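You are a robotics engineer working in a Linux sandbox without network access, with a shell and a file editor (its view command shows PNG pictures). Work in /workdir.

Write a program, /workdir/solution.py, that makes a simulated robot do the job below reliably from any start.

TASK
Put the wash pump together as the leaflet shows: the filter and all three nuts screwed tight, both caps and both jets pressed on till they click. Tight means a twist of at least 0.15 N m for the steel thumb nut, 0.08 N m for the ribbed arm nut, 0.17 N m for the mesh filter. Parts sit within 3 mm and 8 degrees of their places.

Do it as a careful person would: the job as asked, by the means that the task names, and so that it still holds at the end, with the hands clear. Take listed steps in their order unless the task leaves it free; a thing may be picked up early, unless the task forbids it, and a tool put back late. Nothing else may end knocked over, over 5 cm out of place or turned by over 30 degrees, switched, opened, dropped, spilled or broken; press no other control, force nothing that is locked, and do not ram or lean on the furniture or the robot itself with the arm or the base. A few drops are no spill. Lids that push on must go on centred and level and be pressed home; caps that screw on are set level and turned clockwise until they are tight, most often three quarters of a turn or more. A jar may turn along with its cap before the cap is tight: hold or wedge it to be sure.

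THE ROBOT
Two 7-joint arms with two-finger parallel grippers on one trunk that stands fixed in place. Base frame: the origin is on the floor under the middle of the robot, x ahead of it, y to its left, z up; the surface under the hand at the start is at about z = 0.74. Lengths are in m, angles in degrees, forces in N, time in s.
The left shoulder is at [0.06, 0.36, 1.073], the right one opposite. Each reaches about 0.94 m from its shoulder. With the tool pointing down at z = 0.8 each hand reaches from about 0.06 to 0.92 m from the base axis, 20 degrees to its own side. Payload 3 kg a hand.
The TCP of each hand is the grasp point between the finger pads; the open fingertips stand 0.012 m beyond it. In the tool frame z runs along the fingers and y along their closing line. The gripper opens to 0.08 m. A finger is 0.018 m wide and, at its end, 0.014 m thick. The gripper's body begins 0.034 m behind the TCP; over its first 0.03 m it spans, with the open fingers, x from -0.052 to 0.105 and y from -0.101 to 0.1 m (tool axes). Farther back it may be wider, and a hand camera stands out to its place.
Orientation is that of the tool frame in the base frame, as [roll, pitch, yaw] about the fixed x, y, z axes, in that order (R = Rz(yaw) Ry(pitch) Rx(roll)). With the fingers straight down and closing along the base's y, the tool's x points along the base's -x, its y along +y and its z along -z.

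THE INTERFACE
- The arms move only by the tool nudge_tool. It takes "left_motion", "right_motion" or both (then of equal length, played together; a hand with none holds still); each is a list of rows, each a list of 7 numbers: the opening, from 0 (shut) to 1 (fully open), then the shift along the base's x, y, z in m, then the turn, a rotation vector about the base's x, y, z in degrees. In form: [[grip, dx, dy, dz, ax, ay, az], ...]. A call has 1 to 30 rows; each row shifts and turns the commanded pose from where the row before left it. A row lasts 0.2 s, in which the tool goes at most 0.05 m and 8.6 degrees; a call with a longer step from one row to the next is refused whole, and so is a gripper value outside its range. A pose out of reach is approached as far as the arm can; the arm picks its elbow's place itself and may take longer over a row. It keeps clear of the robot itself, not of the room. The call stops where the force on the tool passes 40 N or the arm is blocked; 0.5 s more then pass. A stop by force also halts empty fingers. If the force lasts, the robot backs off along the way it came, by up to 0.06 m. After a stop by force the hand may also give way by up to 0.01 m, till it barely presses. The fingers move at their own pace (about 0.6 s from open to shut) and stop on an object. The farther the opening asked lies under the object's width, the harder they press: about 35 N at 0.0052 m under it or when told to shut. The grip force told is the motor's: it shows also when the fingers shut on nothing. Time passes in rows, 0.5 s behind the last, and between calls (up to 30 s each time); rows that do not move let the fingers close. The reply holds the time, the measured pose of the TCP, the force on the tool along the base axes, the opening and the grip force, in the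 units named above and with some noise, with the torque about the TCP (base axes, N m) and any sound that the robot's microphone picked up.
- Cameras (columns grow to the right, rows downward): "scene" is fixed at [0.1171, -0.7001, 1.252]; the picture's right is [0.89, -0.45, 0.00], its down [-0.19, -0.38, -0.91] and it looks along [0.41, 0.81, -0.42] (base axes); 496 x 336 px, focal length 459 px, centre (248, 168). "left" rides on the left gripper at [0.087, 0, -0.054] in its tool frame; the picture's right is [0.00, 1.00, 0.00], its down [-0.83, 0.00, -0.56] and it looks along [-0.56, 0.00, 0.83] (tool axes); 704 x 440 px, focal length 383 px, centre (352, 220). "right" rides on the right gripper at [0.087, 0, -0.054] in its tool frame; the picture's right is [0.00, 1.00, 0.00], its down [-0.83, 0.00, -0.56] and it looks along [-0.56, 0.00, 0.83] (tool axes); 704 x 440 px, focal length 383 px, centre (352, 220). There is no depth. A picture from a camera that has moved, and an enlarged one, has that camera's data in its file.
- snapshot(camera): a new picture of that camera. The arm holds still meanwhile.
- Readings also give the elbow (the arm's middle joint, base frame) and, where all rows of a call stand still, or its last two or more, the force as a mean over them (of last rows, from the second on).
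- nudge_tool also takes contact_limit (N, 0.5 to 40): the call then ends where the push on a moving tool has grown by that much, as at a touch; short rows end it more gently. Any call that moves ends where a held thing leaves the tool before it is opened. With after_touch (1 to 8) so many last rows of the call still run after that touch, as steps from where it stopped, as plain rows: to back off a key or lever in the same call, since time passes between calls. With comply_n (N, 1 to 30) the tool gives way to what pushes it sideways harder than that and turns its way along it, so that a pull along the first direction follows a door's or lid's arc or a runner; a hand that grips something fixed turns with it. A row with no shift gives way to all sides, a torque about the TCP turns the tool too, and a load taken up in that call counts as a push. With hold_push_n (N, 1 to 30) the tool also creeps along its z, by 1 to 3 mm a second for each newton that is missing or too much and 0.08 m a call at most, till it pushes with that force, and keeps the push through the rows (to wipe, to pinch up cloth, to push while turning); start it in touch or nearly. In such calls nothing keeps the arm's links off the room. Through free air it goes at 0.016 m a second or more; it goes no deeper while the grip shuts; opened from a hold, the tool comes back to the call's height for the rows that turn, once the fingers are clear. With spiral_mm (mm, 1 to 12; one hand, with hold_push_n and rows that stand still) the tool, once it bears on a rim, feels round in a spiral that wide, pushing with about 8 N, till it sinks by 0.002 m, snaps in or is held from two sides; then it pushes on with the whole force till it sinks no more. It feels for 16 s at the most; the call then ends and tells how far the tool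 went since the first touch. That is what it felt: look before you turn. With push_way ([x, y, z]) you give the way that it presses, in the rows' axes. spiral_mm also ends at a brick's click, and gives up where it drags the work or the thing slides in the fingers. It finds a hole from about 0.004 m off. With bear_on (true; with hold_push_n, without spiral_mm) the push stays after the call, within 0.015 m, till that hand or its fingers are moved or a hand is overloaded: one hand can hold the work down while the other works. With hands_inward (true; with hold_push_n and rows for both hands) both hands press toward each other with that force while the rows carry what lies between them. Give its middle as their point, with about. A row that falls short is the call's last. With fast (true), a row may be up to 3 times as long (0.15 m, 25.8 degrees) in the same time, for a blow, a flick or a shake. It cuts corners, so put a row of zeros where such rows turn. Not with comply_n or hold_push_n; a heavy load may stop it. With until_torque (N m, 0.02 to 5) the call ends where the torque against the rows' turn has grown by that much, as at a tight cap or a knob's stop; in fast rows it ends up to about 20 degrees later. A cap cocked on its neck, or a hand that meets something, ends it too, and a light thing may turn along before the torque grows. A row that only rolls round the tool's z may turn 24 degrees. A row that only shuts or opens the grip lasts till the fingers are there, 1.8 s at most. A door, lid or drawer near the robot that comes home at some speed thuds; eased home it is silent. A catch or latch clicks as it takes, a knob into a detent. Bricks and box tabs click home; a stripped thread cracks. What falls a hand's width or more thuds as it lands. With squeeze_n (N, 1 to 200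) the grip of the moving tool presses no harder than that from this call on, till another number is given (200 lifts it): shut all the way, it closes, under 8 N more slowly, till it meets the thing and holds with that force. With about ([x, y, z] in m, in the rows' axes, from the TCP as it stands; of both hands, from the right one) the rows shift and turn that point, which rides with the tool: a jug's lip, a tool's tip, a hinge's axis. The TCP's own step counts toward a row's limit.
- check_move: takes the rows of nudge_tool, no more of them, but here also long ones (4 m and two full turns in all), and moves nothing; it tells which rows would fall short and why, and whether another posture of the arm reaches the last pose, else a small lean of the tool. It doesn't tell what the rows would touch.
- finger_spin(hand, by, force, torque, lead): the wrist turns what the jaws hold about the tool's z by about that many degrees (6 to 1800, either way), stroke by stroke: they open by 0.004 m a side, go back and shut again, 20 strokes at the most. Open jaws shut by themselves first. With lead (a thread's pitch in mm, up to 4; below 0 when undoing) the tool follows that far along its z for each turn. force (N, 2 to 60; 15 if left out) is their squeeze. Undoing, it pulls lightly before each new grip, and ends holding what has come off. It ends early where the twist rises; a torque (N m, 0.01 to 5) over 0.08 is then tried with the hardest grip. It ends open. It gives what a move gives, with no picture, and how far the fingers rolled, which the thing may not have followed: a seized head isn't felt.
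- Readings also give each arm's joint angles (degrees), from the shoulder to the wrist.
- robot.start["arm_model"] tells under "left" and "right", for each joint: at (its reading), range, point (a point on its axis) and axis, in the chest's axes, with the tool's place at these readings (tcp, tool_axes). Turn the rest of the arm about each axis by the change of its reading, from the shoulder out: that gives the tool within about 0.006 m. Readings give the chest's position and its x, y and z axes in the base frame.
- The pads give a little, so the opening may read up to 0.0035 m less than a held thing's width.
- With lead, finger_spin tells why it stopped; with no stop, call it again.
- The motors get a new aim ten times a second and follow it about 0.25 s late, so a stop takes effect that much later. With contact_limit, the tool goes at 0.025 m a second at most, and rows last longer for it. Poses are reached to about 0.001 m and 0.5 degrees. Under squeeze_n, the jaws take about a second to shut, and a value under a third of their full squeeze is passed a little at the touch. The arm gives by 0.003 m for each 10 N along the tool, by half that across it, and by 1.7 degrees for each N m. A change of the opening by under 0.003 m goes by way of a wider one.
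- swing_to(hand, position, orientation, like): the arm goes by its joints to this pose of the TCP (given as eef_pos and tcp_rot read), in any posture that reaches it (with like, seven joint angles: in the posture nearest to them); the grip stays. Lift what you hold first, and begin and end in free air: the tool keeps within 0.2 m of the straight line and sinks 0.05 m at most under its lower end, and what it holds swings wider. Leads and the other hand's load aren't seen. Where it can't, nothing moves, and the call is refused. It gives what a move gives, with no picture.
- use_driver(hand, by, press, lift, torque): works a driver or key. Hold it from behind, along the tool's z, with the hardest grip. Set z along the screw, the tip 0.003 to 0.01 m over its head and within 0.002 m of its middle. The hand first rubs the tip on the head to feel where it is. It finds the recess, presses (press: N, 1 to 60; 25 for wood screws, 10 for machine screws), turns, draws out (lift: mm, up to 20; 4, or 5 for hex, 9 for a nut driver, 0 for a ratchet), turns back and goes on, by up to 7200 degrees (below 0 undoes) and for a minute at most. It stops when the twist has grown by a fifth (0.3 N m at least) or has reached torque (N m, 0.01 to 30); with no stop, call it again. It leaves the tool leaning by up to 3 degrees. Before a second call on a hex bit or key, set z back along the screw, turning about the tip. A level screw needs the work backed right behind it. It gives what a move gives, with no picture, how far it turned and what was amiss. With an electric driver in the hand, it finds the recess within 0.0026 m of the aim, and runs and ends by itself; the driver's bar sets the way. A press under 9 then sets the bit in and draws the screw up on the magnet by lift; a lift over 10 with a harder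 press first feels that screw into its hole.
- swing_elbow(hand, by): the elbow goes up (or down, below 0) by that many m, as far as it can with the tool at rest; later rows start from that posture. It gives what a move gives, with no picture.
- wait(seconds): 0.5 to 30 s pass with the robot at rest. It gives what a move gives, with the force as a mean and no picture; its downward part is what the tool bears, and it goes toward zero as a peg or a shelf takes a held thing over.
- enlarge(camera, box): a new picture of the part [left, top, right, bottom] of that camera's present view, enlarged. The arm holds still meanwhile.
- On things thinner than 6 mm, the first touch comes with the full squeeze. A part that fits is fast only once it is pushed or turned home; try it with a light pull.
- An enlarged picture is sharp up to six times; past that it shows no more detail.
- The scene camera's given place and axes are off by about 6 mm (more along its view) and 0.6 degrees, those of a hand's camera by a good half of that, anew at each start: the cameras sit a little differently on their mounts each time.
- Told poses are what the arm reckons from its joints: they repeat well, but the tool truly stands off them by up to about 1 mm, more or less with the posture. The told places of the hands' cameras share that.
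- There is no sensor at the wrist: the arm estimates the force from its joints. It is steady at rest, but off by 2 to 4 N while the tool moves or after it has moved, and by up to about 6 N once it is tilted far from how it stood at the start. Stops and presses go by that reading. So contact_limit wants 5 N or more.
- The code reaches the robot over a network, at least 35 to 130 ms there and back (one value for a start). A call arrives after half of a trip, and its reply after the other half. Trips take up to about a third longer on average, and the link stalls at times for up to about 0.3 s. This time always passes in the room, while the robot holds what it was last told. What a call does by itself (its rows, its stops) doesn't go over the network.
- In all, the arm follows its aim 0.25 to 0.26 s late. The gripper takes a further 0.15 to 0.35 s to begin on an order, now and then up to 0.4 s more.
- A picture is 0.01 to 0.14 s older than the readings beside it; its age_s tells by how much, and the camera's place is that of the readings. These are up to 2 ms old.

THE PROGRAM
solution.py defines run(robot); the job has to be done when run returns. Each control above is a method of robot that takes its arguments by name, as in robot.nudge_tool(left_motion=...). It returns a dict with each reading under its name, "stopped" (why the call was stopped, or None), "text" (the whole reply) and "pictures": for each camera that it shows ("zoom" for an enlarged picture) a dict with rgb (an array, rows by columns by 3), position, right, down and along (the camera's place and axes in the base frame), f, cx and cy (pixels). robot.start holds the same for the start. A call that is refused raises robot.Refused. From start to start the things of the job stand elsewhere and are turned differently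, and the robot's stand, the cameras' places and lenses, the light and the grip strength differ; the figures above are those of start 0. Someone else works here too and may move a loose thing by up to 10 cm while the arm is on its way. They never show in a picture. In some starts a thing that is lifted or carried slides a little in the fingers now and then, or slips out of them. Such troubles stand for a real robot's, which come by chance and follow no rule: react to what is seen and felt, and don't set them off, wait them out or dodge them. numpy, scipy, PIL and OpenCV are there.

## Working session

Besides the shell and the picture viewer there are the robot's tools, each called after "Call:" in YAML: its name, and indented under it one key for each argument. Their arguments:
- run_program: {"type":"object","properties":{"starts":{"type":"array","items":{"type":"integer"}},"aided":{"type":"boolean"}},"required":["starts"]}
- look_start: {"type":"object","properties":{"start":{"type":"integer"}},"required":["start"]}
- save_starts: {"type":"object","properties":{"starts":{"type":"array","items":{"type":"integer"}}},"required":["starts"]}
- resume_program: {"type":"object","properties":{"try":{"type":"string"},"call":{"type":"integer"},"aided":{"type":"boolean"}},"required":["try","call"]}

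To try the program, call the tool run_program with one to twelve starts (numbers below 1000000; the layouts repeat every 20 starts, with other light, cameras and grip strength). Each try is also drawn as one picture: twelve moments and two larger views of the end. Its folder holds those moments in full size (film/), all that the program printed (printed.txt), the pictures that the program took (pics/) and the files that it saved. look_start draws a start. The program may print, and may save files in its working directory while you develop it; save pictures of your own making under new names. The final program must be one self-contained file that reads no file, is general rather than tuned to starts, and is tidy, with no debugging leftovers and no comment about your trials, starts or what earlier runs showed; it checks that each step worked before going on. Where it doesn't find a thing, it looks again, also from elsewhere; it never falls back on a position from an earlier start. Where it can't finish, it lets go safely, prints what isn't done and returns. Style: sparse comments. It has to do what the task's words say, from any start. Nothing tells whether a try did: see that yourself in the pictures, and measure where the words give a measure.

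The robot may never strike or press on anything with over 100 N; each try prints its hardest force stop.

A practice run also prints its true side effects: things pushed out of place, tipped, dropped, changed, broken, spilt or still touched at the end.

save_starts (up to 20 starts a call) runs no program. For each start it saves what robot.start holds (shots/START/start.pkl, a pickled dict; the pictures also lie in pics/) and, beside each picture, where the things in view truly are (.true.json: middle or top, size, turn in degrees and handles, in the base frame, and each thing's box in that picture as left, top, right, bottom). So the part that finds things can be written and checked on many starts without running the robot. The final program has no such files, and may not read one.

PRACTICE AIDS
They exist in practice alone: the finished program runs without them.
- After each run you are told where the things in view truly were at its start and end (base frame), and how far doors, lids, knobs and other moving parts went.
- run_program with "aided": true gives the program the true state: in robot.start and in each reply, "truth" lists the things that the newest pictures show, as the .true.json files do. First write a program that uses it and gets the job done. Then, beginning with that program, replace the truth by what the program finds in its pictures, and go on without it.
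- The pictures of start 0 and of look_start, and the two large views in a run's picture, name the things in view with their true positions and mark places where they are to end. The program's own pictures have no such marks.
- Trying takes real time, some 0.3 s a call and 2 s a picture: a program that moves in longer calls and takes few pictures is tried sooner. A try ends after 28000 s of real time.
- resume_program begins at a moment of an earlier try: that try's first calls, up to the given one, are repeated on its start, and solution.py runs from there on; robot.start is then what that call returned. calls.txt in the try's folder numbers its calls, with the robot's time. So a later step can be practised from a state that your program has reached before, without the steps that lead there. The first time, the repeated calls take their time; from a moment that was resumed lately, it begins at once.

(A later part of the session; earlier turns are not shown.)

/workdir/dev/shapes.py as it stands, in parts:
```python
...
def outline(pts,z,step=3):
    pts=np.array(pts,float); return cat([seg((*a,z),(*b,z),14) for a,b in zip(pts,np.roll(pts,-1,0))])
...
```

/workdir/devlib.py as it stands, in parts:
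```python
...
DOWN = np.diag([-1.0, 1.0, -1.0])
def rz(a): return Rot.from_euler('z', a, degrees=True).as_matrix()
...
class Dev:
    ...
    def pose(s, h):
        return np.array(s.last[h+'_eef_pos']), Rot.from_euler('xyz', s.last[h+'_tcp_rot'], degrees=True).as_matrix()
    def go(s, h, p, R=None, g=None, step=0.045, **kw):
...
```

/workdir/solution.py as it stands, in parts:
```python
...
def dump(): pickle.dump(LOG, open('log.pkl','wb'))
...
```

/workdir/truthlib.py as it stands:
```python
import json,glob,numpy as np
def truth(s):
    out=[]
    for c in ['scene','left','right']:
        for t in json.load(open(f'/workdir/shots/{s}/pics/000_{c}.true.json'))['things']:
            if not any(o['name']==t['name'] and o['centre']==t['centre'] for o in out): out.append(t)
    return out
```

View /tmp/a.png

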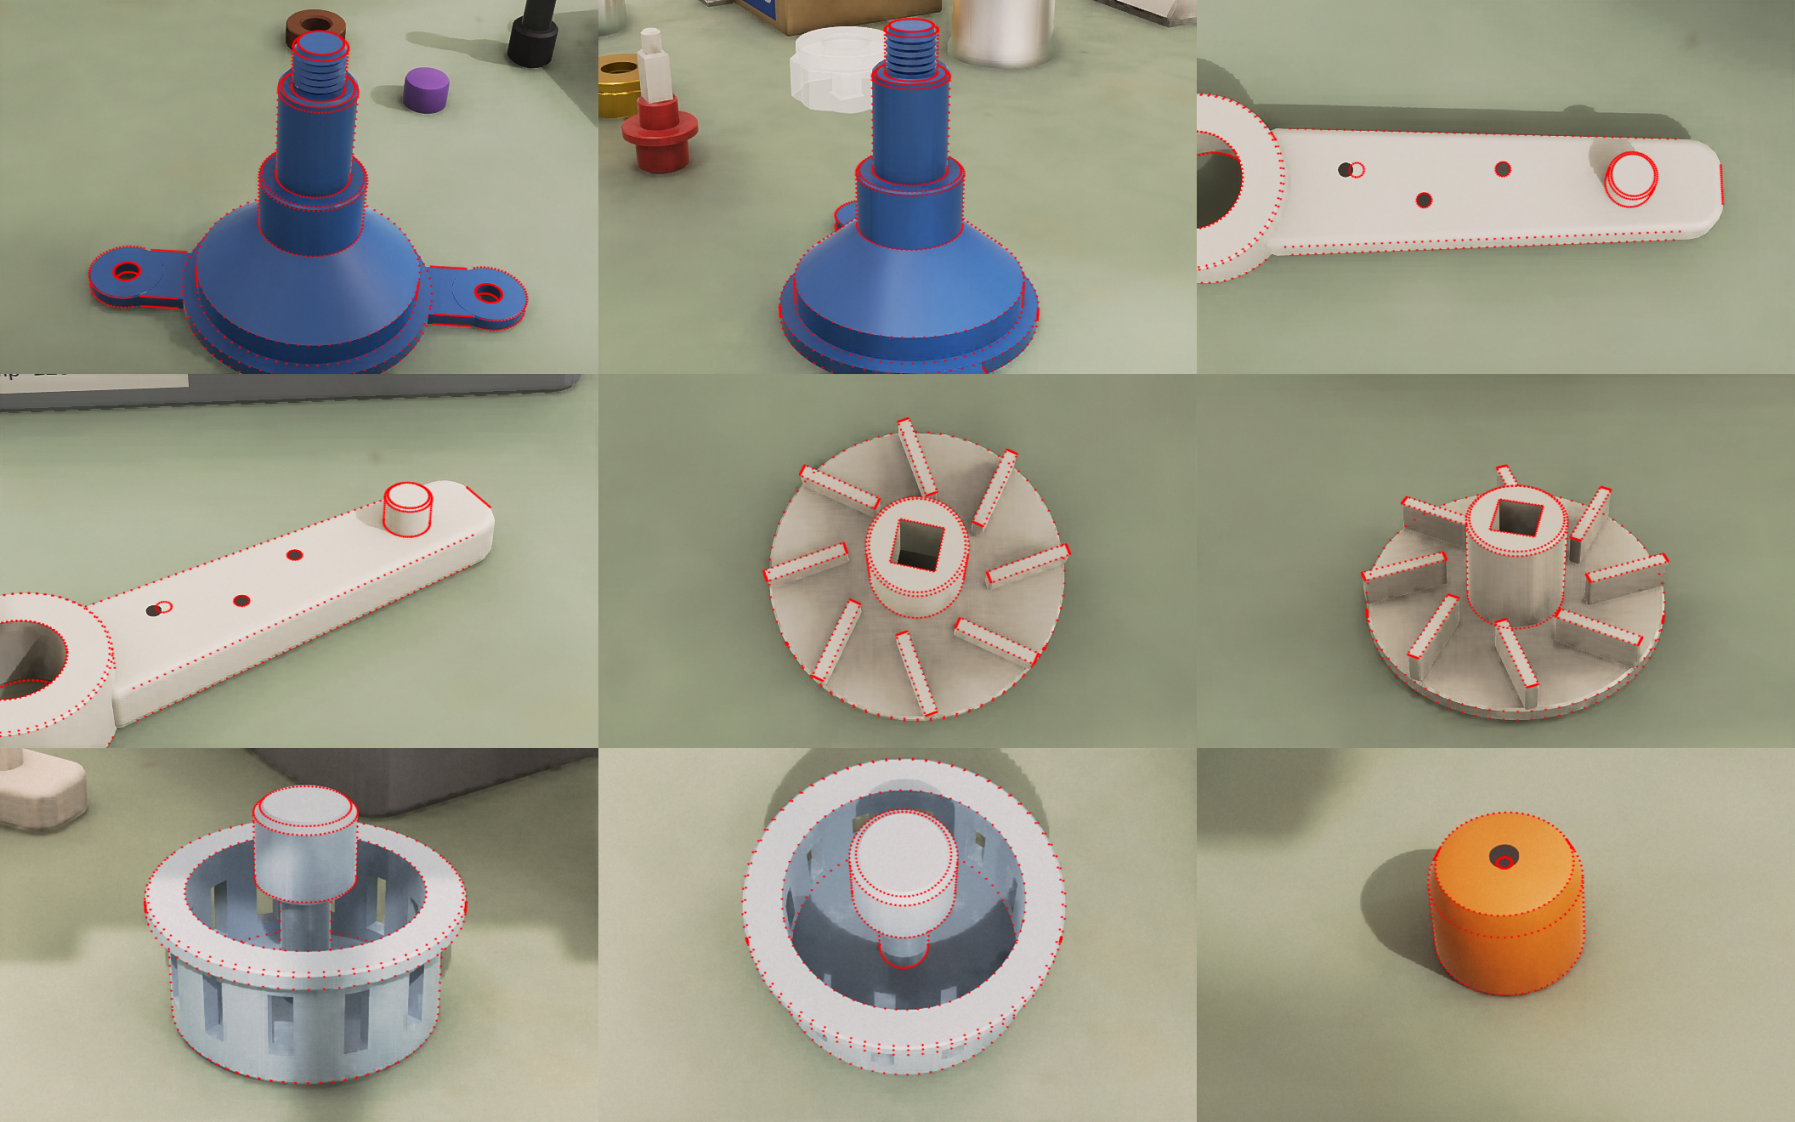

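```bash
cd /workdir
cat devlib.py > solution.py; cat >> solution.py <<'E'
def run(robot):
    d = Dev(robot)
    t0=time.time()
    def err(p,R):
        p1,R1=d.pose('right'); return '%s %s F %s t %.1f'%(np.round((p1-p)*1000,1), np.round(Rot.from_matrix(R1@R.T).as_rotvec(degrees=True),1), d.last['right_ft_force'], d.last['clock'])
    for p,yaw in (([0.5,0.0,0.9],0),([0.6,-0.2,0.85],70),([0.35,-0.1,0.86],-30)):
        p=np.array(p); R=rz(yaw)@DOWN
        d.go('right',p,R); print('go  ',err(p,R))
        d.last=robot.wait(seconds=0.5); print('wait',err(p,R))
        d.last=robot.nudge_tool(right_motion=[[1,0,0,0,0,0,0]]); print('zero',err(p,R))
        for i in range(3):
            d.go('right',p,R); print('corr',err(p,R))
        for i in range(3):
            d.last=robot.nudge_tool(right_motion=[[1,0.0003,0,0,0,0,0]]); print('x+.3',err(p,R))
        for i in range(2):
            d.last=robot.nudge_tool(right_motion=[[1,-0.0003,0,0,0,0,0]]); print('x-.3',err(p,R))
        d.go('right',p,R); print('corr',err(p,R))
        for i in range(3):
            d.last=robot.nudge_tool(right_motion=[[1,0,0,-0.01,0,0,0]],contact_limit=6); print('z-10',err(p,R))
    print(time.time()-t0)
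    t0=time.time(); robot.snapshot(camera='right'); print(time.time()-t0)
    t0=time.time(); robot.enlarge(camera='right',box=[100,100,300,225]); print(time.time()-t0)
    r=robot.enlarge(camera='right',box=[100.5,100,300,300]); print(r['text'],{k:(v if k!='rgb' else v.shape) for k,v in r['pictures']['zoom'].items()})
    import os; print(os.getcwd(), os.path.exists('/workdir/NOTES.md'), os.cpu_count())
E
```

```text
(no output)
```

Call:
run_program:
  starts: [0]
  aided: true

```text
start 0: the program ran to its end; ended at 45 s after 48 calls; force stops 0; side effects: none; picture: runs/007_start0/film.png
truly, at the start (base frame, m): pump housing middle [0.512, 0.054, 0.764], turned -87.0 degrees; shaft seal middle [0.574, 0.256, 0.744], turned 44.0 degrees; pump impeller middle [0.638, 0.229, 0.75], turned -102.0 degrees; pump cover middle [0.446, 0.29, 0.778], turned -16.0 degrees; thrust ring middle [0.64, 0.317, 0.745], turned 58.0 degrees; spare spray arm middle [0.34, 0.072, 0.749], turned -59.0 degrees; drain valve middle [0.549, 0.182, 0.757], turned 37.0 degrees; coarse strainer middle [0.4, -0.098, 0.759], turned 111.0 degrees; impeller cap middle [0.528, 0.229, 0.745], turned -134.0 degrees; steel thumb nut middle [0.671, -0.217, 0.749], turned -160.0 degrees; steel thumb nut middle [0.624, -0.064, 0.749], turned -11.0 degrees; ribbed arm nut middle [0.402, -0.179, 0.748], turned 88.0 degrees; spray jet middle [0.341, -0.16, 0.746], turned 159.0 degrees; spray jet middle [0.3, -0.062, 0.746], turned -144.0 degrees; valve cap middle [0.631, 0.095, 0.752], turned -177.0 degrees; mesh filter middle [0.491, -0.11, 0.763], turned -57.0 degrees
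truly, at the end (base frame, m): pump housing middle [0.512, 0.054, 0.764], turned -87.0 degrees; shaft seal middle [0.574, 0.256, 0.744], turned 44.0 degrees; pump impeller middle [0.638, 0.229, 0.75], turned -102.0 degrees; pump cover middle [0.446, 0.29, 0.778], turned -16.0 degrees; thrust ring middle [0.64, 0.317, 0.745], turned 58.0 degrees; spare spray arm middle [0.34, 0.072, 0.749], turned -59.0 degrees; drain valve middle [0.549, 0.182, 0.757], turned 37.0 degrees; coarse strainer middle [0.4, -0.098, 0.759], turned 111.0 degrees; impeller cap middle [0.528, 0.229, 0.745], turned -134.0 degrees; steel thumb nut middle [0.671, -0.217, 0.749], turned -160.0 degrees; steel thumb nut middle [0.624, -0.064, 0.749], turned -11.0 degrees; ribbed arm nut middle [0.402, -0.179, 0.748], turned 88.0 degrees; spray jet middle [0.341, -0.16, 0.746], turned 159.0 degrees; spray jet middle [0.3, -0.062, 0.746], turned -144.0 degrees; valve cap middle [0.631, 0.095, 0.752], turned -177.0 degrees; mesh filter middle [0.476, -0.168, 0.763], turned -67.0 degrees
] F [0.8, 1.3, -0.7] t 12.0
z-10 [  0.   -0.1 -19.6] [ 0.3  0.4 -0. ] F [0.5, 1.5, -1.6] t 13.1
z-10 [ -0.2  -0.3 -30.4] [ 0.3  0.4 -0. ] F [1.5, 1.4, -0.8] t 14.1
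go   [ 0.  -0.3  0.4] [0.  0.  0.2] F [1.2, 0.7, -1.3] t 16.5
wait [-0.1 -0.7  0.3] [-0.1 -0.3  0. ] F [1.3, 0.3, -1.7] t 17.6
zero [-0.1 -0.7  0.2] [-0.1 -0.2  0. ] F [1.4, 0.3, -1.6] t 18.4
corr [ 0.4 -0.1  0. ] [ 0.1  0.3 -0.1] F [1.1, -0.1, -1.7] t 19.2
corr [-0.3  0.8  0.5] [-0.1 -0.3  0. ] F [1.6, -0.3, -1.8] t 20.1
corr [-0.2 -0.7 -0.1] [ 0.1  0.3 -0.1] F [1.5, 0.6, -1.5] t 20.9
x+.3 [ 0.6 -0.7 -0.2] [0.1 0.2 0. ] F [1.1, 0.9, -0.9] t 21.7
x+.3 [ 0.6 -0.8 -0.2] [0.1 0.2 0. ] F [1.1, 0.9, -1.2] t 22.5
x+.3 [ 1.1  0.1 -0.1] [0.1 0.2 0. ] F [0.6, 0.6, -1.4] t 23.3
x-.3 [ 1.2  0.  -0.1] [0.1 0.2 0. ] F [0.9, 0.6, -1.7] t 24.1
x-.3 [1.2 0.  0. ] [0.1 0.2 0. ] F [0.8, 0.7, -1.7] t 24.9
corr [-1.1 -0.3  0.1] [-0.1 -0.3  0. ] F [0.4, 1.3, -1.6] t 25.8
z-10 [ -1.1  -0.7 -10.4] [-0.1 -0.2  0. ] F [0.6, 0.8, -1.6] t 26.8
z-10 [ -1.   -0.9 -20.5] [-0.1 -0.2  0. ] F [1.2, 1.4, -1.4] t 27.8
z-10 [ -0.7   0.3 -30.4] [-0.1 -0.3  0. ] F [1.0, 1.6, -0.8] t 28.9
go   [-0.9 -0.5  0.4] [ 0.1 -0.6 -0.1] F [1.2, 1.2, -2.1] t 32.1
wait [-0.5 -0.5  0.2] [ 0.1 -0.5  0.2] F [1.1, 1.5, -2.1] t 33.2
zero [-0.5 -0.5  0.2] [ 0.1 -0.5  0.2] F [1.3, 1.5, -2.1] t 34.1
corr [ 0.   0.2 -0.6] [-0.1  0.2  0.1] F [0.8, 1.3, -1.1] t 34.9
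corr [0.2 0.1 0.8] [-0.1  0.2  0.1] F [0.7, 1.5, -1.5] t 35.7
corr [ 0.3  0.2 -0.5] [ 0.3 -0.1 -0.3] F [0.6, 1.4, -0.9] t 36.5
x+.3 [ 0.2  0.2 -0.5] [ 0.3 -0.1 -0.3] F [0.9, 1.4, -1.0] t 37.4
x+.3 [ 0.2  0.2 -0.5] [ 0.3 -0.1 -0.3] F [1.0, 1.4, -1.0] t 38.2
x+.3 [ 1.1 -0.3 -0.4] [ 0.3 -0.1 -0.3] F [1.2, 1.9, -1.2] t 39.0
x-.3 [ 1.  -0.2 -0.4] [ 0.3 -0.1 -0.3] F [1.2, 2.0, -1.3] t 39.8
x-.3 [ 0.   0.3 -0.7] [ 0.3 -0.1 -0.3] F [1.7, 1.5, -1.0] t 40.6
corr [ 0.1  0.3 -0.7] [-0.1  0.2  0.2] F [1.7, 1.7, -1.2] t 41.4
z-10 [ 0.   0.1 -9.2] [-0.1  0.2  0.1] F [2.0, 1.2, -0.7] t 42.4
z-10 [ -0.4   0.2 -20. ] [-0.1  0.2  0.1] F [0.4, 0.9, -1.2] t 43.5
z-10 [ -0.6  -0.1 -29.5] [-0.1  0.2  0.2] F [1.1, 0.6, -1.6] t 44.5
38.35953998565674
0.9878814220428467
0.5237386226654053
2.20 times; it has an f, cx and cy of its own {'position': array([ 0.2738, -0.0553,  0.8846]), 'right': array([ 0.4982,  0.8671, -0.0037]), 'down': array([ 0.7188, -0.4106,  0.561 ]), 'along': array([ 0.4848, -0.2822, -0.8279]), 'f': 841.7, 'cx': 685.9, 'cy': 264.0, 'age_s': 0.029, 'rgb': (440, 704, 3)}
/workdir/runs/007_start0 True 2
```

```bash
cd /workdir; head -16 runs/007_start0/printed.txt
```

```text
go   [-0.1 -0.1 -0.4] [-0.1  0.1 -0.1] F [0.9, 2.4, -1.8] t 1.8
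wait [-0.5 -0.3  0.2] [ 0.1 -0.1  0. ] F [1.1, 2.4, -2.1] t 2.9
zero [-0.5 -0.3  0.1] [ 0.1 -0.1  0. ] F [1.1, 2.4, -2.2] t 3.7
corr [-0.5 -0.3  0.1] [ 0.1 -0.1  0. ] F [1.3, 2.4, -2.3] t 4.5
corr [0.3 0.4 0.5] [-0.4  0.1  0. ] F [1.3, 2.0, -1.6] t 5.3
corr [ 0.5 -0.  -0.8] [ 0.1 -0.1  0. ] F [1.4, 0.9, -0.6] t 6.1
x+.3 [ 0.5  0.1 -0.6] [ 0.1 -0.1  0. ] F [1.5, 0.9, -0.6] t 7.0
x+.3 [ 0.5  0.1 -0.7] [ 0.1 -0.1  0. ] F [1.3, 1.0, -0.5] t 7.8
x+.3 [ 1.3 -0.2 -0.5] [ 0.1 -0.1  0. ] F [1.5, 0.9, -0.7] t 8.6
x-.3 [ 1.2 -0.2 -0.6] [ 0.1 -0.1  0. ] F [1.7, 0.9, -0.7] t 9.4
x-.3 [ 0.3  0.4 -0.5] [ 0.1 -0.1  0. ] F [1.3, 0.6, -0.8] t 10.2
corr [-0.1 -0.7  0.1] [ 0.3  0.4 -0. ] F [1.3, 0.0, -1.0] t 11.0
z-10 [ 0.1 -0.2 -9.8] [ 0.3  0.4 -0. ] F [0.8, 1.3, -0.7] t 12.0
z-10 [  0.   -0.1 -19.6] [ 0.3  0.4 -0. ] F [0.5, 1.5, -1.6] t 13.1
z-10 [ -0.2  -0.3 -30.4] [ 0.3  0.4 -0. ] F [1.5, 1.4, -0.8] t 14.1
go   [ 0.  -0.3  0.4] [0.  0.  0.2] F [1.2, 0.7, -1.3] t 16.5
```

```bash
cd /workdir
python3 - <<'E'
from truthlib import *
import numpy as np
SH={'L':np.array([.06,.36]),'R':np.array([.06,-.36])}
tg={'shaft seal':[(-35,0)],'pump impeller':[(-35,0)],'impeller cap':[(-35,0)],'pump cover':[(-35,0)],'thrust ring':[(-35,0)],'spare spray arm':[(-35,0)],'ribbed arm nut':[(-35,0)],'steel thumb nut':[(-35,48),(-35,-48)],'drain valve':[(62,42)],'valve cap':[(62,42)],'mesh filter':[(55,-24)],'coarse strainer':[(55,-24)],'spray jet':[(-117,0),(47,0)]}
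gaps=[]
for s in range(20):
    T=truth(s); H=[t for t in T if t['name']=='pump housing'][0]; a=np.radians(H['yaw']); R=np.array([[np.cos(a),-np.sin(a)],[np.sin(a),np.cos(a)]]); o=np.array(H['centre'][:2])-R@[0,.01]
    out=[]
    for t in T:
        for g in tg.get(t['name'],[]):
            q=o+R@np.array(g)*1e-3; d={h:max(np.linalg.norm(t['centre'][:2]-S),np.linalg.norm(q-S)) for h,S in SH.items()}
            if min(d.values())>0.74: out.append('%s %.3f'%(t['name'],min(d.values())))
    P=[t for t in T if t['name']!='pump housing']
    def dist(t,p):
        a=np.radians(t['yaw']); d=np.array(p)-t['centre'][:2]; l=np.array([[np.cos(a),np.sin(a)],[-np.sin(a),np.cos(a)]])@d
        if abs(t['size'][0]-t['size'][1])<.002: return np.linalg.norm(l)-t['size'][0]/2
        return np.linalg.norm(np.maximum(abs(l)-np.array(t['size'][:2])/2,0))
    g=min((dist(a,b['centre'][:2])-min(b['size'][:2])/2,a['name'],b['name']) for a in T for b in P if a is not b)
    print(s,out,'mingap %.3f %s/%s'%g, 'far %.2f'%max(np.linalg.norm(t['centre'][:2]-o) for t in P))
E
```

```text
0 [] mingap 0.023 pump housing/drain valve far 0.32
1 [] mingap 0.020 pump housing/mesh filter far 0.39
2 ['drain valve 0.788', 'steel thumb nut 0.770'] mingap 0.022 pump housing/valve cap far 0.36
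3 [] mingap 0.026 ribbed arm nut/thrust ring far 0.31
4 [] mingap 0.025 pump housing/shaft seal far 0.34
5 [] mingap 0.023 pump housing/spray jet far 0.32
6 [] mingap 0.029 pump impeller/steel thumb nut far 0.31
7 [] mingap 0.030 spare spray arm/drain valve far 0.35
8 ['drain valve 0.779', 'spray jet 0.773', 'spray jet 0.773', 'mesh filter 0.744'] mingap 0.028 steel thumb nut/shaft seal far 0.34
9 [] mingap 0.034 steel thumb nut/steel thumb nut far 0.30
10 [] mingap 0.016 spare spray arm/spray jet far 0.36
11 ['valve cap 0.790'] mingap 0.026 pump housing/drain valve far 0.35
12 [] mingap 0.036 steel thumb nut/pump impeller far 0.35
13 [] mingap 0.021 pump housing/impeller cap far 0.31
14 [] mingap 0.028 spare spray arm/impeller cap far 0.33
15 [] mingap 0.027 pump housing/spare spray arm far 0.32
16 [] mingap 0.022 pump housing/steel thumb nut far 0.36
17 [] mingap 0.027 pump housing/spare spray arm far 0.32
18 [] mingap 0.021 drain valve/coarse strainer far 0.32
19 [] mingap 0.028 ribbed arm nut/spray jet far 0.37
```

```bash
mkdir -p /workdir/src; cd /workdir/src; cat > a_geom.py <<'E'
"""Puts the wash pump together. Lengths are in mm and angles in degrees, except at the robot's interface."""
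import cv2
import numpy as np
from scipy.optimize import least_squares
from scipy.spatial.transform import Rotation

TABLE = 740.0


class Trouble(Exception):
    pass


def frame(x=0.0, y=0.0, z=0.0, yaw=0.0, pitch=0.0):
    pose = np.eye(4)
    pose[:3, :3] = Rotation.from_euler("yz", [pitch, yaw], degrees=True).as_matrix()
    pose[:3, 3] = x, y, z
    return pose


def moved(pose, shift=(0, 0, 0), turn=(0, 0, 0)):
    """The pose shifted, and turned about its own origin, along its parent's axes."""
    out = pose.copy()
    out[:3, :3] = Rotation.from_rotvec(turn, degrees=True).as_matrix() @ pose[:3, :3]
    out[:3, 3] += shift
    return out


def apply(pose, points):
    return np.asarray(points, float) @ pose[:3, :3].T + pose[:3, 3]


def turn_between(start, end):
    return Rotation.from_matrix(end[:3, :3] @ start[:3, :3].T).as_rotvec(degrees=True)


def heading(pose):
    return np.degrees(np.arctan2(pose[1, 0], pose[0, 0]))


def tilt(pose):
    return np.degrees(np.arccos(np.clip(pose[2, 2], -1, 1)))


def wrap(angle, period=360.0):
    return (angle + period / 2) % period - period / 2


inv = np.linalg.inv
norm = np.linalg.norm


# ---------------------------------------------------------------- shapes

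def arc(x, y, z, radius, start=0.0, end=360.0):
    """Points on a level arc, with their tangents."""
    count = int(np.clip(radius * 4, 16, 72) * (end - start) / 360) + 1
    a = np.radians(start + (end - start) * (np.arange(count) + 0.5) / count)
    return np.stack([x + radius * np.cos(a), y + radius * np.sin(a), z + 0 * a, -np.sin(a), np.cos(a), 0 * a], 1)


def line(start, end):
    start, way = np.array(start, float), np.subtract(end, start)
    count = int(np.clip(norm(way) / 1.2, 2, 50))
    points = start + np.outer((np.arange(count) + 0.5) / count, way)
    return np.hstack([points, np.tile(way / norm(way), (count, 1))])


class Lathe:
    """A solid of revolution, from its outline as (radius, height) pairs."""
    CELL = 0.1

    def __init__(self, outline, at=(0.0, 0.0)):
        self.outline, self.at = np.array(outline, float), np.array(at, float)
        cells = np.round((self.outline + [0, 1]) / self.CELL).astype(np.int32)
        grid = cv2.fillPoly(np.zeros(cells.max(0)[::-1] + 3, np.uint8), [cells], 1)
        self.grid = cv2.erode(grid, np.ones((3, 3), np.uint8)) > 0
        self.creases = [arc(*at, z, r) for r, z in dict.fromkeys(outline) if r > 0]

    def holds(self, points):
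        r = np.hypot(points[..., 0] - self.at[0], points[..., 1] - self.at[1]) / self.CELL + 0.5
        z = (points[..., 2] + 1) / self.CELL + 0.5
        rows, cols = self.grid.shape
        return self.grid[np.clip(z, 0, rows - 1).astype(int), np.minimum(r, cols - 1).astype(int)]

    def contours(self, eye):
        dx, dy = eye[:2] - self.at
        found = []
        for (r1, z1), (r2, z2) in zip(self.outline, self.outline[1:]):
            if z2 - z1 < 1.6 or min(r1, r2) == 0:
                continue
            cosine = (r1 + (r2 - r1) / (z2 - z1) * (eye[2] - z1)) / max(np.hypot(dx, dy), 1e-6)
            for side in (1, -1) if abs(cosine) < 1 else ():
                a = np.arctan2(dy, dx) + side * np.arccos(cosine)
                out = np.array([np.cos(a), np.sin(a)])
                found.append(line((*(self.at + r1 * out), z1), (*(self.at + r2 * out), z2)))
        return found


class Shape:
    """The edges and the volume of a thing that stands upright on z = 0."""

    def __init__(self, lathes, edges=(), solid=None, half=None, period=0):
        self.lathes, self.solid, self.period = lathes, solid, period
        self.edges = np.vstack([c for lathe in lathes for c in lathe.creases] + list(edges))
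        self.radius = lathes[0].outline[:, 0].max()
        self.height = max(lathe.outline[:, 1].max() for lathe in lathes)
        self.half = np.array(half or (self.radius, self.radius), float)

    def holds(self, points):
        inside = self.solid(points[..., 0], points[..., 1], points[..., 2]) if self.solid else False
        for lathe in self.lathes:
            inside = inside | lathe.holds(points)
        return inside

    def edges_from(self, eye):
        return np.vstack([self.edges] + [c for lathe in self.lathes for c in lathe.contours(eye)])

    def hides(self, points, eye):
        near, far, ways = cross_box(points, eye, [*-self.half, 0], [*self.half, self.height])
        hidden = far > near
        near, far = near[hidden, None], far[hidden, None]
        steps = near + (far - near) * np.linspace(0, 1, 28) ** 1.7
        hidden[hidden] = self.holds(points[hidden, None] + steps[..., None] * ways[hidden, None]).any(1)
        return hidden


def cross_box(points, eye, low, high):
    """Where the rays from the points to the eye enter and leave a box."""
    ways = eye - points
    length = norm(ways, axis=1)
    ways = ways / length[:, None] + 1e-9
    ends = np.stack([(np.array(low) - points) / ways, (np.array(high) - points) / ways])
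    return np.maximum(ends.min(0).max(1), 0.3), np.minimum(ends.max(0).min(1), length), ways


def ring(outer, inner, height, lead=0.8):
    return Lathe([(inner, 0), (outer, 0), (outer, height - 0.4), (outer - 0.4, height),
                  (inner + lead, height), (inner, height - lead), (inner, 0)])


def peg(radius, foot, top, bevel, at=(0.0, 0.0)):
    return Lathe([(0, foot), (radius, foot), (radius, top - bevel), (radius - bevel, top), (0, top)], at)


DECK = 30.0
SHAFT, SUMP, SEAT = (-35.0, 0.0), (55.0, -24.0), (62.0, 42.0)
STUDS = [(-35.0, 48.0), (-35.0, -48.0)]
WELLS = [(SHAFT, 29.0, 12.0), (SUMP, 26.4, 10.0)]
PEGS = [(82.0, 0.0), (-82.0, 0.0)]


def housing_shape():
    def solid(x, y, z):
        inside = np.maximum(abs(x) - 94.9, abs(y) - 62.9) + np.maximum(z - DECK + 1.5, 0) < 0
        for at, radius, floor in WELLS + [(SEAT, 8.4, 20.0)]:
            inside &= (np.hypot(x - at[0], y - at[1]) > radius + 0.1 + np.maximum(z - DECK + 1, 0)) | (z < floor - 0.1)
        return inside & (z < DECK - 0.1) | (np.maximum(abs(x - SHAFT[0]), abs(y)) < 3.2) & (z < 39)

    edges = [arc(*at, z, r) for at, radius, floor in WELLS
             for z, r in ((DECK, radius + 1), (DECK - 1, radius), (floor, radius))]
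    for side in (1, -1):
        for inset, z in ((0, DECK - 1.5), (1.5, DECK)):
            edges.append(line((-85, side * (63 - inset), z), (85, side * (63 - inset), z)))
            edges.append(line((side * (95 - inset), -53, z), (side * (95 - inset), 53, z)))
    seat = Lathe([(8.4, DECK), (12, DECK), (12, 37.5), (11.5, 38), (9.4, 38), (8.4, 37), (8.4, DECK)], SEAT)
    posts = [peg(2.9, DECK, 48, 0.7, at) for at in STUDS] + [peg(3.4, 39, 45.7, 0.6, SHAFT)]
    return Shape([seat] + posts, edges, solid, (95, 63), 360)


def cover_shape():
    def solid(x, y, z):
        r = np.hypot(x, abs(y) - 48)
        return (z < 3.7) & (r > 3.6) & ((r < 9.9) | (abs(x) < 8.9) & (abs(y) < 48))

    edges = []
    for side in (1, -1):
        edges.append(arc(0, side * 48, 3.8, 3.5))
        for z in (0, 3.8):
            edges.append(arc(0, side * 48, z, 10, side * 90 - 110, side * 90 + 110))
            edges += [line((x, side * 33, z), (x, side * 43, z)) for x in (9, -9)]
    body = Lathe([(0, 0), (33, 0), (33, 3.8), (29, 3.8), (29, 11), (13, 25), (13, 39.3), (12.3, 40), (9, 40),
                  (9, 63.8), (8.2, 64.6), (6, 64.6), (6, 75), (5, 76), (0, 76)])
    return Shape([body], edges, solid, (33, 58), 180)


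def arm_shape():
    def solid(x, y, z):
        return (z < 9.0) & (abs(x) > 12) & (abs(x) < 99.5) & (abs(y) < 12.2 - abs(x) * 0.035)

    edges = []
    for side in (1, -1):
        edges += [arc(side * x, side * y, 10, 1.4) for x, y in ((28, 3), (43, -3), (58, 3))]
        for z in (1, 9.1):
            edges += [line((side * 16, k * 11.8, z), (side * 92, k * 9.15, z)) for k in (1, -1)]
            edges.append(line((side * 99.8, -4, z), (side * 99.8, 4, z)))
    hub = Lathe([(9.4, 0), (17, 0), (17, 14.6), (16.6, 15), (9.4, 15), (9.4, 0)])
    return Shape([hub] + [peg(4.5, 10, 17, 0.5, at) for at in PEGS], edges, solid, (100, 17), 180)


def impeller_shape():
    edges = [line(*apply(frame(yaw=a), [(3.6, -3.6, 20), (3.6, 3.6, 20)])) for a in range(0, 360, 90)] * 4
    for a in range(0, 360, 45):
        for dx, dy in ((0.53, -0.84), (-0.53, 0.84)):
            edges.append(line(*apply(frame(yaw=a), [(12.1 + dx, dy, 8.6), (23.9 + dx, 7.5 + dy, 8.6)])))
    return Shape([Lathe([(0, 0), (25, 0), (25, 2), (8, 2), (8, 19.5), (7.5, 20), (0, 20)])], edges, period=90)


SHAPES = {
    "housing": housing_shape(),
    "seal": Shape([ring(11, 5.4, 8)]),
    "impeller": impeller_shape(),
    "impeller cap": Shape([peg(7.5, 0, 9.7, 0.45)]),
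    "cover": cover_shape(),
    "thumb nut": Shape([Lathe([(3.3, 0), (7, 0), (7, 8), (11.8, 8), (11.8, 17.5), (11.3, 18), (3.3, 18), (3.3, 0)])]),
    "valve": Shape([Lathe([(0, 0), (7.2, 0), (8, 0.8), (8, 13.2), (7.2, 14), (5, 14), (5, 33.2), (4.2, 34), (0, 34)])]),
    "valve cap": Shape([peg(15.4, 0, 24, 0.55)]),
    "filter": Shape([Lathe([(0, 0), (26, 0), (26, 7.1), (26, 31.5), (26, 45.4), (25.5, 45.9), (23.7, 45.9),
                            (23, 45.2), (23, 3), (0, 3)])]),
    "strainer": Shape([Lathe([(0, 0), (22.3, 0), (22.3, 20), (25.5, 20), (25.5, 22.4), (25, 22.9), (19.3, 22.9),
                              (19.3, 3), (4, 3), (4, 25), (8, 25), (8, 36.6), (7, 37.6), (0, 37.6)])]),
    "thrust ring": Shape([ring(15, 9.4, 10)]),
    "spray arm": arm_shape(),
    "arm nut": Shape([Lathe([(0, 0), (14.6, 0), (14.6, 15.4), (0, 16)])]),
    "jet": Shape([Lathe([(0, 0), (7.6, 0), (8, 0.4), (8, 10.2), (7.05, 12.3), (0, 13)])], [arc(0, 0, 13, 1.5)]),
}
E
cat > b_view.py <<'E'


# ---------------------------------------------------------------- seeing

# A hand's frame is its tool frame turned over: z is up, and x points away from the camera.
FLIP = np.diag([-1.0, 1.0, -1.0, 1.0])
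MOUNT = np.array([[0, 0.8269, 0.5624, -86.6], [1, 0, 0, 0], [0, 0.5624, -0.8269, 54.0], [0, 0, 0, 1]])
WIDTH, HEIGHT, FOCUS = 704, 440, 382.6


def sample(image, uv):
    uv = np.asarray(uv, np.float32)
    return cv2.remap(image, uv[..., 0], uv[..., 1], cv2.INTER_LINEAR, borderMode=cv2.BORDER_REPLICATE)


def edge_field(image, floor):
    """Each pixel's edge direction as a doubled angle, of length near 1 where the edge is clear."""
    gx = cv2.Sobel(image, cv2.CV_32F, 1, 0, scale=1 / 8)
    gy = cv2.Sobel(image, cv2.CV_32F, 0, 1, scale=1 / 8)
    xx, xy, yy = (gx * gx).sum(2), (gx * gy).sum(2), (gy * gy).sum(2)
    return np.dstack([xx - yy, 2 * xy]) / (xx + yy + floor ** 2)[..., None]


def doubled(normals):
    return np.stack([normals[..., 0] ** 2 - normals[..., 1] ** 2, 2 * normals[..., 0] * normals[..., 1]], -1)


class View:
    """A picture from a hand's camera."""

    def __init__(self, hand, picture):
        self.hand, self.tool, self.gap = hand, hand.pose, hand.gap
        self.rgb, self.f = np.asarray(picture["rgb"]), picture["f"]
        self.centre = np.array([picture["cx"], picture["cy"]]) - 0.5
        self.image = cv2.GaussianBlur(self.rgb.astype(np.float32), (0, 0), 0.8)
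        self.grain = max(float(np.median(norm(self.image[::3, 1::3][:, :200] - self.image[::3, ::3][:, :200], axis=2))), 0.5)

    @property
    def camera(self):
        return self.tool @ self.hand.mount

    def project(self, points):
        local = apply(inv(self.camera), points)
        return self.centre + self.f * local[..., :2] / np.maximum(local[..., 2:], 1.0)

    def pixel(self, point):
        """The size of a pixel at that point."""
        return max(apply(inv(self.camera), point)[2], 30.0) / self.f

    def shows(self, points, margin=0.5):
        """Which points lie in the picture and not behind a finger."""
        uv = self.project(points)
        seen = (uv > 3).all(1) & (uv < np.array(self.rgb.shape[1::-1]) - 4).all(1)
        local, eye = apply(inv(self.tool), points), self.hand.mount[:3, 3]
        for half, inner, outer, low, high in ((9, 0, 15, -12, 5), (10, 7, 21, 5, 14), (11, 10, 27, 14, 40)):
            for side in (1, -1):
                ys = sorted([side * (self.gap / 2 + inner - margin), side * (self.gap / 2 + outer + margin)])
                near, far, _ = cross_box(local, eye, [-half - margin, ys[0], low - margin], [half + margin, ys[1], high])
                seen &= far <= near
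        return seen

    def edges_of(self, shape, pose, screens=()):
        """The shape's edge points that this view should show, in the shape's frame."""
        eye = self.camera[:3, 3]
        edges = shape.edges_from(apply(inv(pose), eye))
        edges = edges[self.shows(apply(pose, edges[:, :3]))]
        for other, place in [(shape, pose), *screens]:
            edges = edges[~other.hides(apply(inv(place) @ pose, edges[:, :3]), apply(inv(place), eye))]
        return edges

    def trace(self, edges, pose):
        """Pixels of edge points, and the edges' normals in the picture."""
        uv = self.project(apply(pose, edges[:, :3]))
        along = self.project(apply(pose, edges[:, :3] + 0.1 * edges[:, 3:])) - uv
        along /= norm(along, axis=1, keepdims=True) + 1e-9
        return uv, np.stack([along[:, 1], -along[:, 0]], 1)

    def nearest_edges(self, uv, normals, reach):
        """How far along each normal the picture has an edge, in pixels; nan where it has none."""
        steps = np.arange(-np.ceil(reach) - 1, np.ceil(reach) + 1.1, 0.5)
        lines = uv[:, None] + steps[:, None] * normals[:, None]
        along = 1.5 * np.stack([-normals[:, 1], normals[:, 0]], 1)[:, None]
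        left, middle, right = (sample(self.image, lines + k * along) for k in (-1, 0, 1))
        profile = (left + middle + right) / 3
        slope = norm(profile[:, 2:] - profile[:, :-2], axis=2)
        skew = norm(left - right, axis=2)[:, 2:-2] / 3
        before, here, after, steps = slope[:, :-2], slope[:, 1:-1], slope[:, 2:], steps[2:-2]
        peaks = (here >= before) & (here > after) & (here > 2.2 * self.grain) & (skew < 0.55 * here)
        merit = peaks * np.sqrt(here) * np.exp(-0.5 * (steps / (0.6 * reach)) ** 2)
        best = np.arange(len(uv)), merit.argmax(1)
        bend = np.minimum(before[best] - 2 * here[best] + after[best], -1e-6)
        return np.where(peaks[best], steps[best[1]] + 0.25 * (before[best] - after[best]) / bend, np.nan)


def search(view, shape, pose, span, turns=(0.0,), screens=()):
    """The best match of the shape among level shifts of up to span and the given turns."""
    pixel = view.pixel(pose[:3, 3])
    step = max(span / 14, pixel)
    field = cv2.GaussianBlur(edge_field(view.image, 3 * view.grain + 2), (0, 0), 0.6 * step / pixel)
    ticks = np.arange(-np.ceil(span / step), np.ceil(span / step) + 1) * step
    shifts = np.stack(np.meshgrid(ticks, ticks, [0.0]), -1).reshape(-1, 3)
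    best, best_pose = -1.0, pose
    for turn in turns:
        trial = pose @ frame(yaw=turn)
        edges = view.edges_of(shape, trial, screens)
        if len(edges) < 20:
            continue
        edges = edges[::len(edges) // 160 + 1]
        normals = view.trace(edges, trial)[1]
        uv = view.project(apply(trial, edges[:, :3]) + shifts[:, None])
        scores = (sample(field, uv) * doubled(normals)).sum(2).mean(1)
        if scores.max() > best:
            best, best_pose = scores.max(), moved(trial, shifts[scores.argmax()])
    return best_pose


def fit(views, shape, pose, slack, reach=2.0, screens=()):
    """Pulls the shape's edges onto the pictures'. slack tells how far the pose may be off: three shifts
    and three turns along the base's axes. Returns the pose and the share of the edges that were found."""
    slack = np.maximum(slack, 1e-4)
    total, share = np.zeros(6), 0.0
    for turn, span in enumerate(np.geomspace(reach, 0.25, 7)):
        now = moved(pose, total[:3], total[3:])
        if turn % 3 == 0:
            seen = [(view, view.edges_of(shape, now, screens)) for view in views]
            seen = [(view, edges) for view, edges in seen if len(edges) >= 12]
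        if not seen:
            return pose, 0.0
        rows, gaps, spans = [], [], []
        for view, edges in seen:
            pixel = view.pixel(now[:3, 3])
            uv, normals = view.trace(edges, now)
            nudged = [view.project(apply(moved(now, d[:3], d[3:]), edges[:, :3])) for d in 0.01 * np.eye(6)]
            rows.append(((np.stack(nudged) - uv) * normals).sum(2).T * pixel / 0.01)
            gaps.append(view.nearest_edges(uv, normals, max(span / pixel, 1.2)) * pixel)
            spans.append(np.full(len(edges), max(span, 1.2 * pixel)))
        rows, gaps, spans = np.vstack(rows), np.concatenate(gaps), np.concatenate(spans)
        found, step = np.isfinite(gaps), np.zeros(6)
        rows, gaps, spans = rows[found], gaps[found], spans[found]
        for _ in range(5):
            weights = 4000 / len(found) / (1 + ((gaps - rows @ step) / (0.4 * spans)) ** 2)
            step = np.linalg.solve(rows.T @ (rows * weights[:, None]) + np.diag(slack ** -2),
                                   rows.T @ (weights * gaps) - total / slack ** 2)
        total += step
        share = np.sum(abs(gaps - rows @ step) < 0.8 * spans) / len(found)
    return moved(pose, total[:3], total[3:]), share
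E
cat > c_hand.py <<'E'


# ---------------------------------------------------------------- moving

class Hand:
    """One arm with its gripper and camera."""

    def __init__(self, robot, name, readings):
        self.robot, self.name, self.readings = robot, name, readings
        self.side = 1 if name == "left" else -1
        self.shoulder = 1000 * np.array(robot.start["arm_model"][name]["point"][0][:2])
        self.mount = MOUNT
        self.opening, self.yaw = self.gap, 0.0

    @property
    def pose(self):
        pose = np.eye(4)
        pose[:3, :3] = Rotation.from_euler("xyz", self.readings[self.name + "_tcp_rot"], degrees=True).as_matrix()
        pose[:3, 3] = self.position
        return pose @ FLIP

    @property
    def position(self):
        return 1000 * np.array(self.readings[self.name + "_eef_pos"])

    @property
    def gap(self):
        return 1000 * self.readings[self.name + "_finger_gap"]

    @property
    def force(self):
        return np.array(self.readings[self.name + "_ft_force"])

    def distance(self, point):
        return norm(np.asarray(point)[:2] - self.shoulder)

    def easy_yaw(self, point):
        """The yaw at that point which puts the wrist in the middle of its range."""
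        dx, dy = np.asarray(point)[:2] - self.shoulder
        return np.degrees(np.arctan2(dy, dx)) - 45 * self.side

    def call(self, control, **arguments):
        reply = getattr(self.robot, control)(**arguments)
        self.readings.update({key: value for key, value in reply.items() if key.startswith(("left_", "right_"))})
        return reply

    def play(self, rows, **options):
        """Runs rows of (shift, turn), or of (shift, turn, opening)."""
        table = []
        for shift, turn, *opening in rows:
            self.opening = float(np.clip(opening[0], 0, 80)) if opening else self.opening
            table.append([self.opening / 80, *(np.array(shift) / 1000).tolist(), *np.array(turn, float).tolist()])
        for first in range(0, len(table), 30):
            reply = self.call("nudge_tool", **{self.name + "_motion": table[first:first + 30]}, **options)
            self.yaw += sum(row[6] for row in table[first:first + 30])
            self.yaw += wrap(heading(self.pose) - self.yaw)
            if reply["stopped"]:
                break
        return reply

    def rows_to(self, *poses, pace=48.0):
        """Rows through the poses; each yaw is reached the way that the wrist can go."""
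        rows, pose, yaw = [], self.pose, self.yaw
        for goal in poses:
            easy = self.easy_yaw(goal[:3, 3])
            spin = wrap(heading(goal) - yaw)
            if abs(yaw + spin - easy) > 165:
                spin = easy + wrap(heading(goal) - easy) - yaw
            lean = turn_between(moved(pose, turn=(0, 0, spin)), goal)
            shift = goal[:3, 3] - pose[:3, 3]
            count = int(max(norm(shift) / pace, np.hypot(spin, norm(lean)) / 8.2)) + 1
            start = pose
            for k in np.arange(1, count + 1) / count:
                step = moved(moved(start, turn=(0, 0, (spin))), turn=k * lean)
                step = moved(step, k * shift, (0, 0, (k - 1) * spin))
                rows.append((step[:3, 3] - pose[:3, 3], turn_between(pose, step)))
                pose = step
            yaw += spin
        return rows

    def move(self, *poses, opening=None, pace=48.0, **options):
        if opening is not None:
            self.opening = min(opening, 80.0)
        return self.play(self.rows_to(*poses, pace=pace), **options)

    def grip(self, opening, **options):
        return self.play([((0, 0, 0), (0, 0, 0), opening)], **options)

    def look(self, points=None, margin=6.0):
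        """A picture, enlarged to the given points if there are any."""
        if points is not None:
            local = apply(inv(self.pose @ self.mount), points)
            uv = np.array([WIDTH, HEIGHT]) / 2 + FOCUS * local[:, :2] / np.maximum(local[:, 2:], 1)
            size = np.ptp(uv, axis=0) + 2 * margin * FOCUS / max(local[:, 2].min(), 30)
            size = np.array([WIDTH, HEIGHT]) * max(size[0] / WIDTH, size[1] / HEIGHT, 0.25)
            if size[0] < 0.9 * WIDTH:
                corner = np.clip((uv.min(0) + uv.max(0) - size) / 2, 0, np.array([WIDTH, HEIGHT]) - size)
                box = [int(v) for v in (*corner, *(corner + size))]
                return View(self, self.call("enlarge", camera=self.name, box=box)["pictures"]["zoom"])
        return View(self, self.call("snapshot", camera=self.name)["pictures"][self.name])


def aimed_at(point, distance, yaw, pitch=0.0):
    """The hand's pose that has the point in the middle of the picture."""
    pose = frame(yaw=yaw, pitch=pitch)
    return moved(pose, np.asarray(point) - apply(pose @ MOUNT, (0, 0, distance)))


def corners(shape, pose):
    x, y = shape.half
    return apply(pose, [(i * x, j * y, z) for i in (1, -1) for j in (1, -1) for z in (0, shape.height)])
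E
cat > ../dev/hooks.py <<'E'


# ======== dev hooks
import os, pickle, time
_fit = fit
_count = [0]
SAVE = True
def overlay(view, shape, pose, screens=(), col=(255, 0, 0), im=None):
    im = view.rgb.copy() if im is None else im
    e = view.edges_of(shape, pose, screens)
    if len(e):
        for u, v in view.project(apply(pose, e[:, :3])):
            cv2.circle(im, (int(u * 16), int(v * 16)), 9, col, -1, cv2.LINE_AA, 4)
    return im
def fit(views, shape, pose, slack, reach=2.0, screens=()):
    out, share = _fit(views, shape, pose, slack, reach, screens)
    if SAVE:
        name = [k for k, s in SHAPES.items() if s is shape][0].replace(' ', '')
        _count[0] += 1
        im = np.ascontiguousarray(overlay(views[-1], shape, out, screens)[::-1, ::-1, ::-1])
        cv2.putText(im, '%.2f' % share, (3, 430), 0, 0.6, (0, 255, 255), 2)
        os.makedirs('fits', exist_ok=True); cv2.imwrite('fits/%03d_%s.jpg' % (_count[0], name), im)
    return out, share
def show(T):
    return '(%.2f %.2f %.2f | %.2f %.2f %.1f)' % (*T[:3, 3], np.degrees(-T[1, 2]), np.degrees(T[0, 2]), heading(T))
NAMES = {'pump housing': 'housing', 'shaft seal': 'seal', 'pump impeller': 'impeller', 'pump cover': 'cover', 'spare spray arm': 'spray arm', 'drain valve': 'valve',
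         'coarse strainer': 'strainer', 'steel thumb nut': 'thumb nut', 'ribbed arm nut': 'arm nut', 'spray jet': 'jet', 'mesh filter': 'filter'}
def true_poses(T):
    out = []
    for t in T:
        n = NAMES.get(t['name'], t['name'])
        P = frame(t['centre'][0] * 1000, t['centre'][1] * 1000, t['foot_top_z'][0] * 1000, t['yaw'])
        if n == 'housing': P = P @ frame(0, -10)
        out.append((n, P))
    return out
E
cat > ../dev/x1.py <<'E'

def calibrate(hand, housing):
    shape, sights = SHAPES['housing'], []
    middle = apply(housing, (0, 0, DECK))
    easy = hand.easy_yaw(middle)
    for turn, pitch, distance in ((-100, 0, 200), (-45, 22, 210), (20, -10, 200), (80, 0, 190)):
        hand.move(aimed_at(middle, distance, easy - hand.side * turn, pitch))
        view = hand.look()
        t = time.time()
        pose = search(view, shape, housing, 14, (-2, 0, 2))
        pose, share = fit([view], shape, pose, (5, 5, 5, 1, 1, 2), 3.0)
        print(hand.name, show(pose), share, view.grain, time.time() - t)
        sights.append((view.tool, inv(view.camera) @ pose @ frame(z=DECK)))
    def place(x):
        return moved(MOUNT, x[:3], x[3:6]), moved(housing, x[6:9], (0, 0, x[9]))
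    def misfit(x):
        mount, pose = place(x); pose = pose @ frame(z=DECK)
        out = [x[:3] / 3, x[3:6] / 0.5, [x[8] / 1.0]]
        for tool, seen in sights:
            other = tool @ mount @ seen
            out += [(other[:3, 3] - pose[:3, 3]) / 0.15, turn_between(pose, other) / 0.08]
        return np.concatenate(out)
    r = least_squares(misfit, np.zeros(10))
    hand.mount, pose = place(r.x)
    print(np.round(r.x, 2), show(pose), np.round(r.fun[7:].reshape(-1, 6), 1))
    return pose

def run(robot):
    readings = dict(robot.start)
    H = {n: Hand(robot, n, readings) for n in ('left', 'right')}
    P = true_poses(robot.start['truth']); housing = dict(P)['housing']
    H['left'].move(frame(400, 500, 1000))
    out = {}
    for n in ('right', 'left'):
        h = H[n]
        pose = calibrate(h, housing); out[n] = (h.mount, pose)
        h.move(frame(400, 500 * h.side, 1000))
    pickle.dump(out, open('/workdir/dev/cal0.pkl', 'wb'))
E
cd ..; cat src/a_geom.py src/b_view.py src/c_hand.py dev/hooks.py dev/x1.py > solution.py; python3 -c "import solution"
```

```text
(no output)
```

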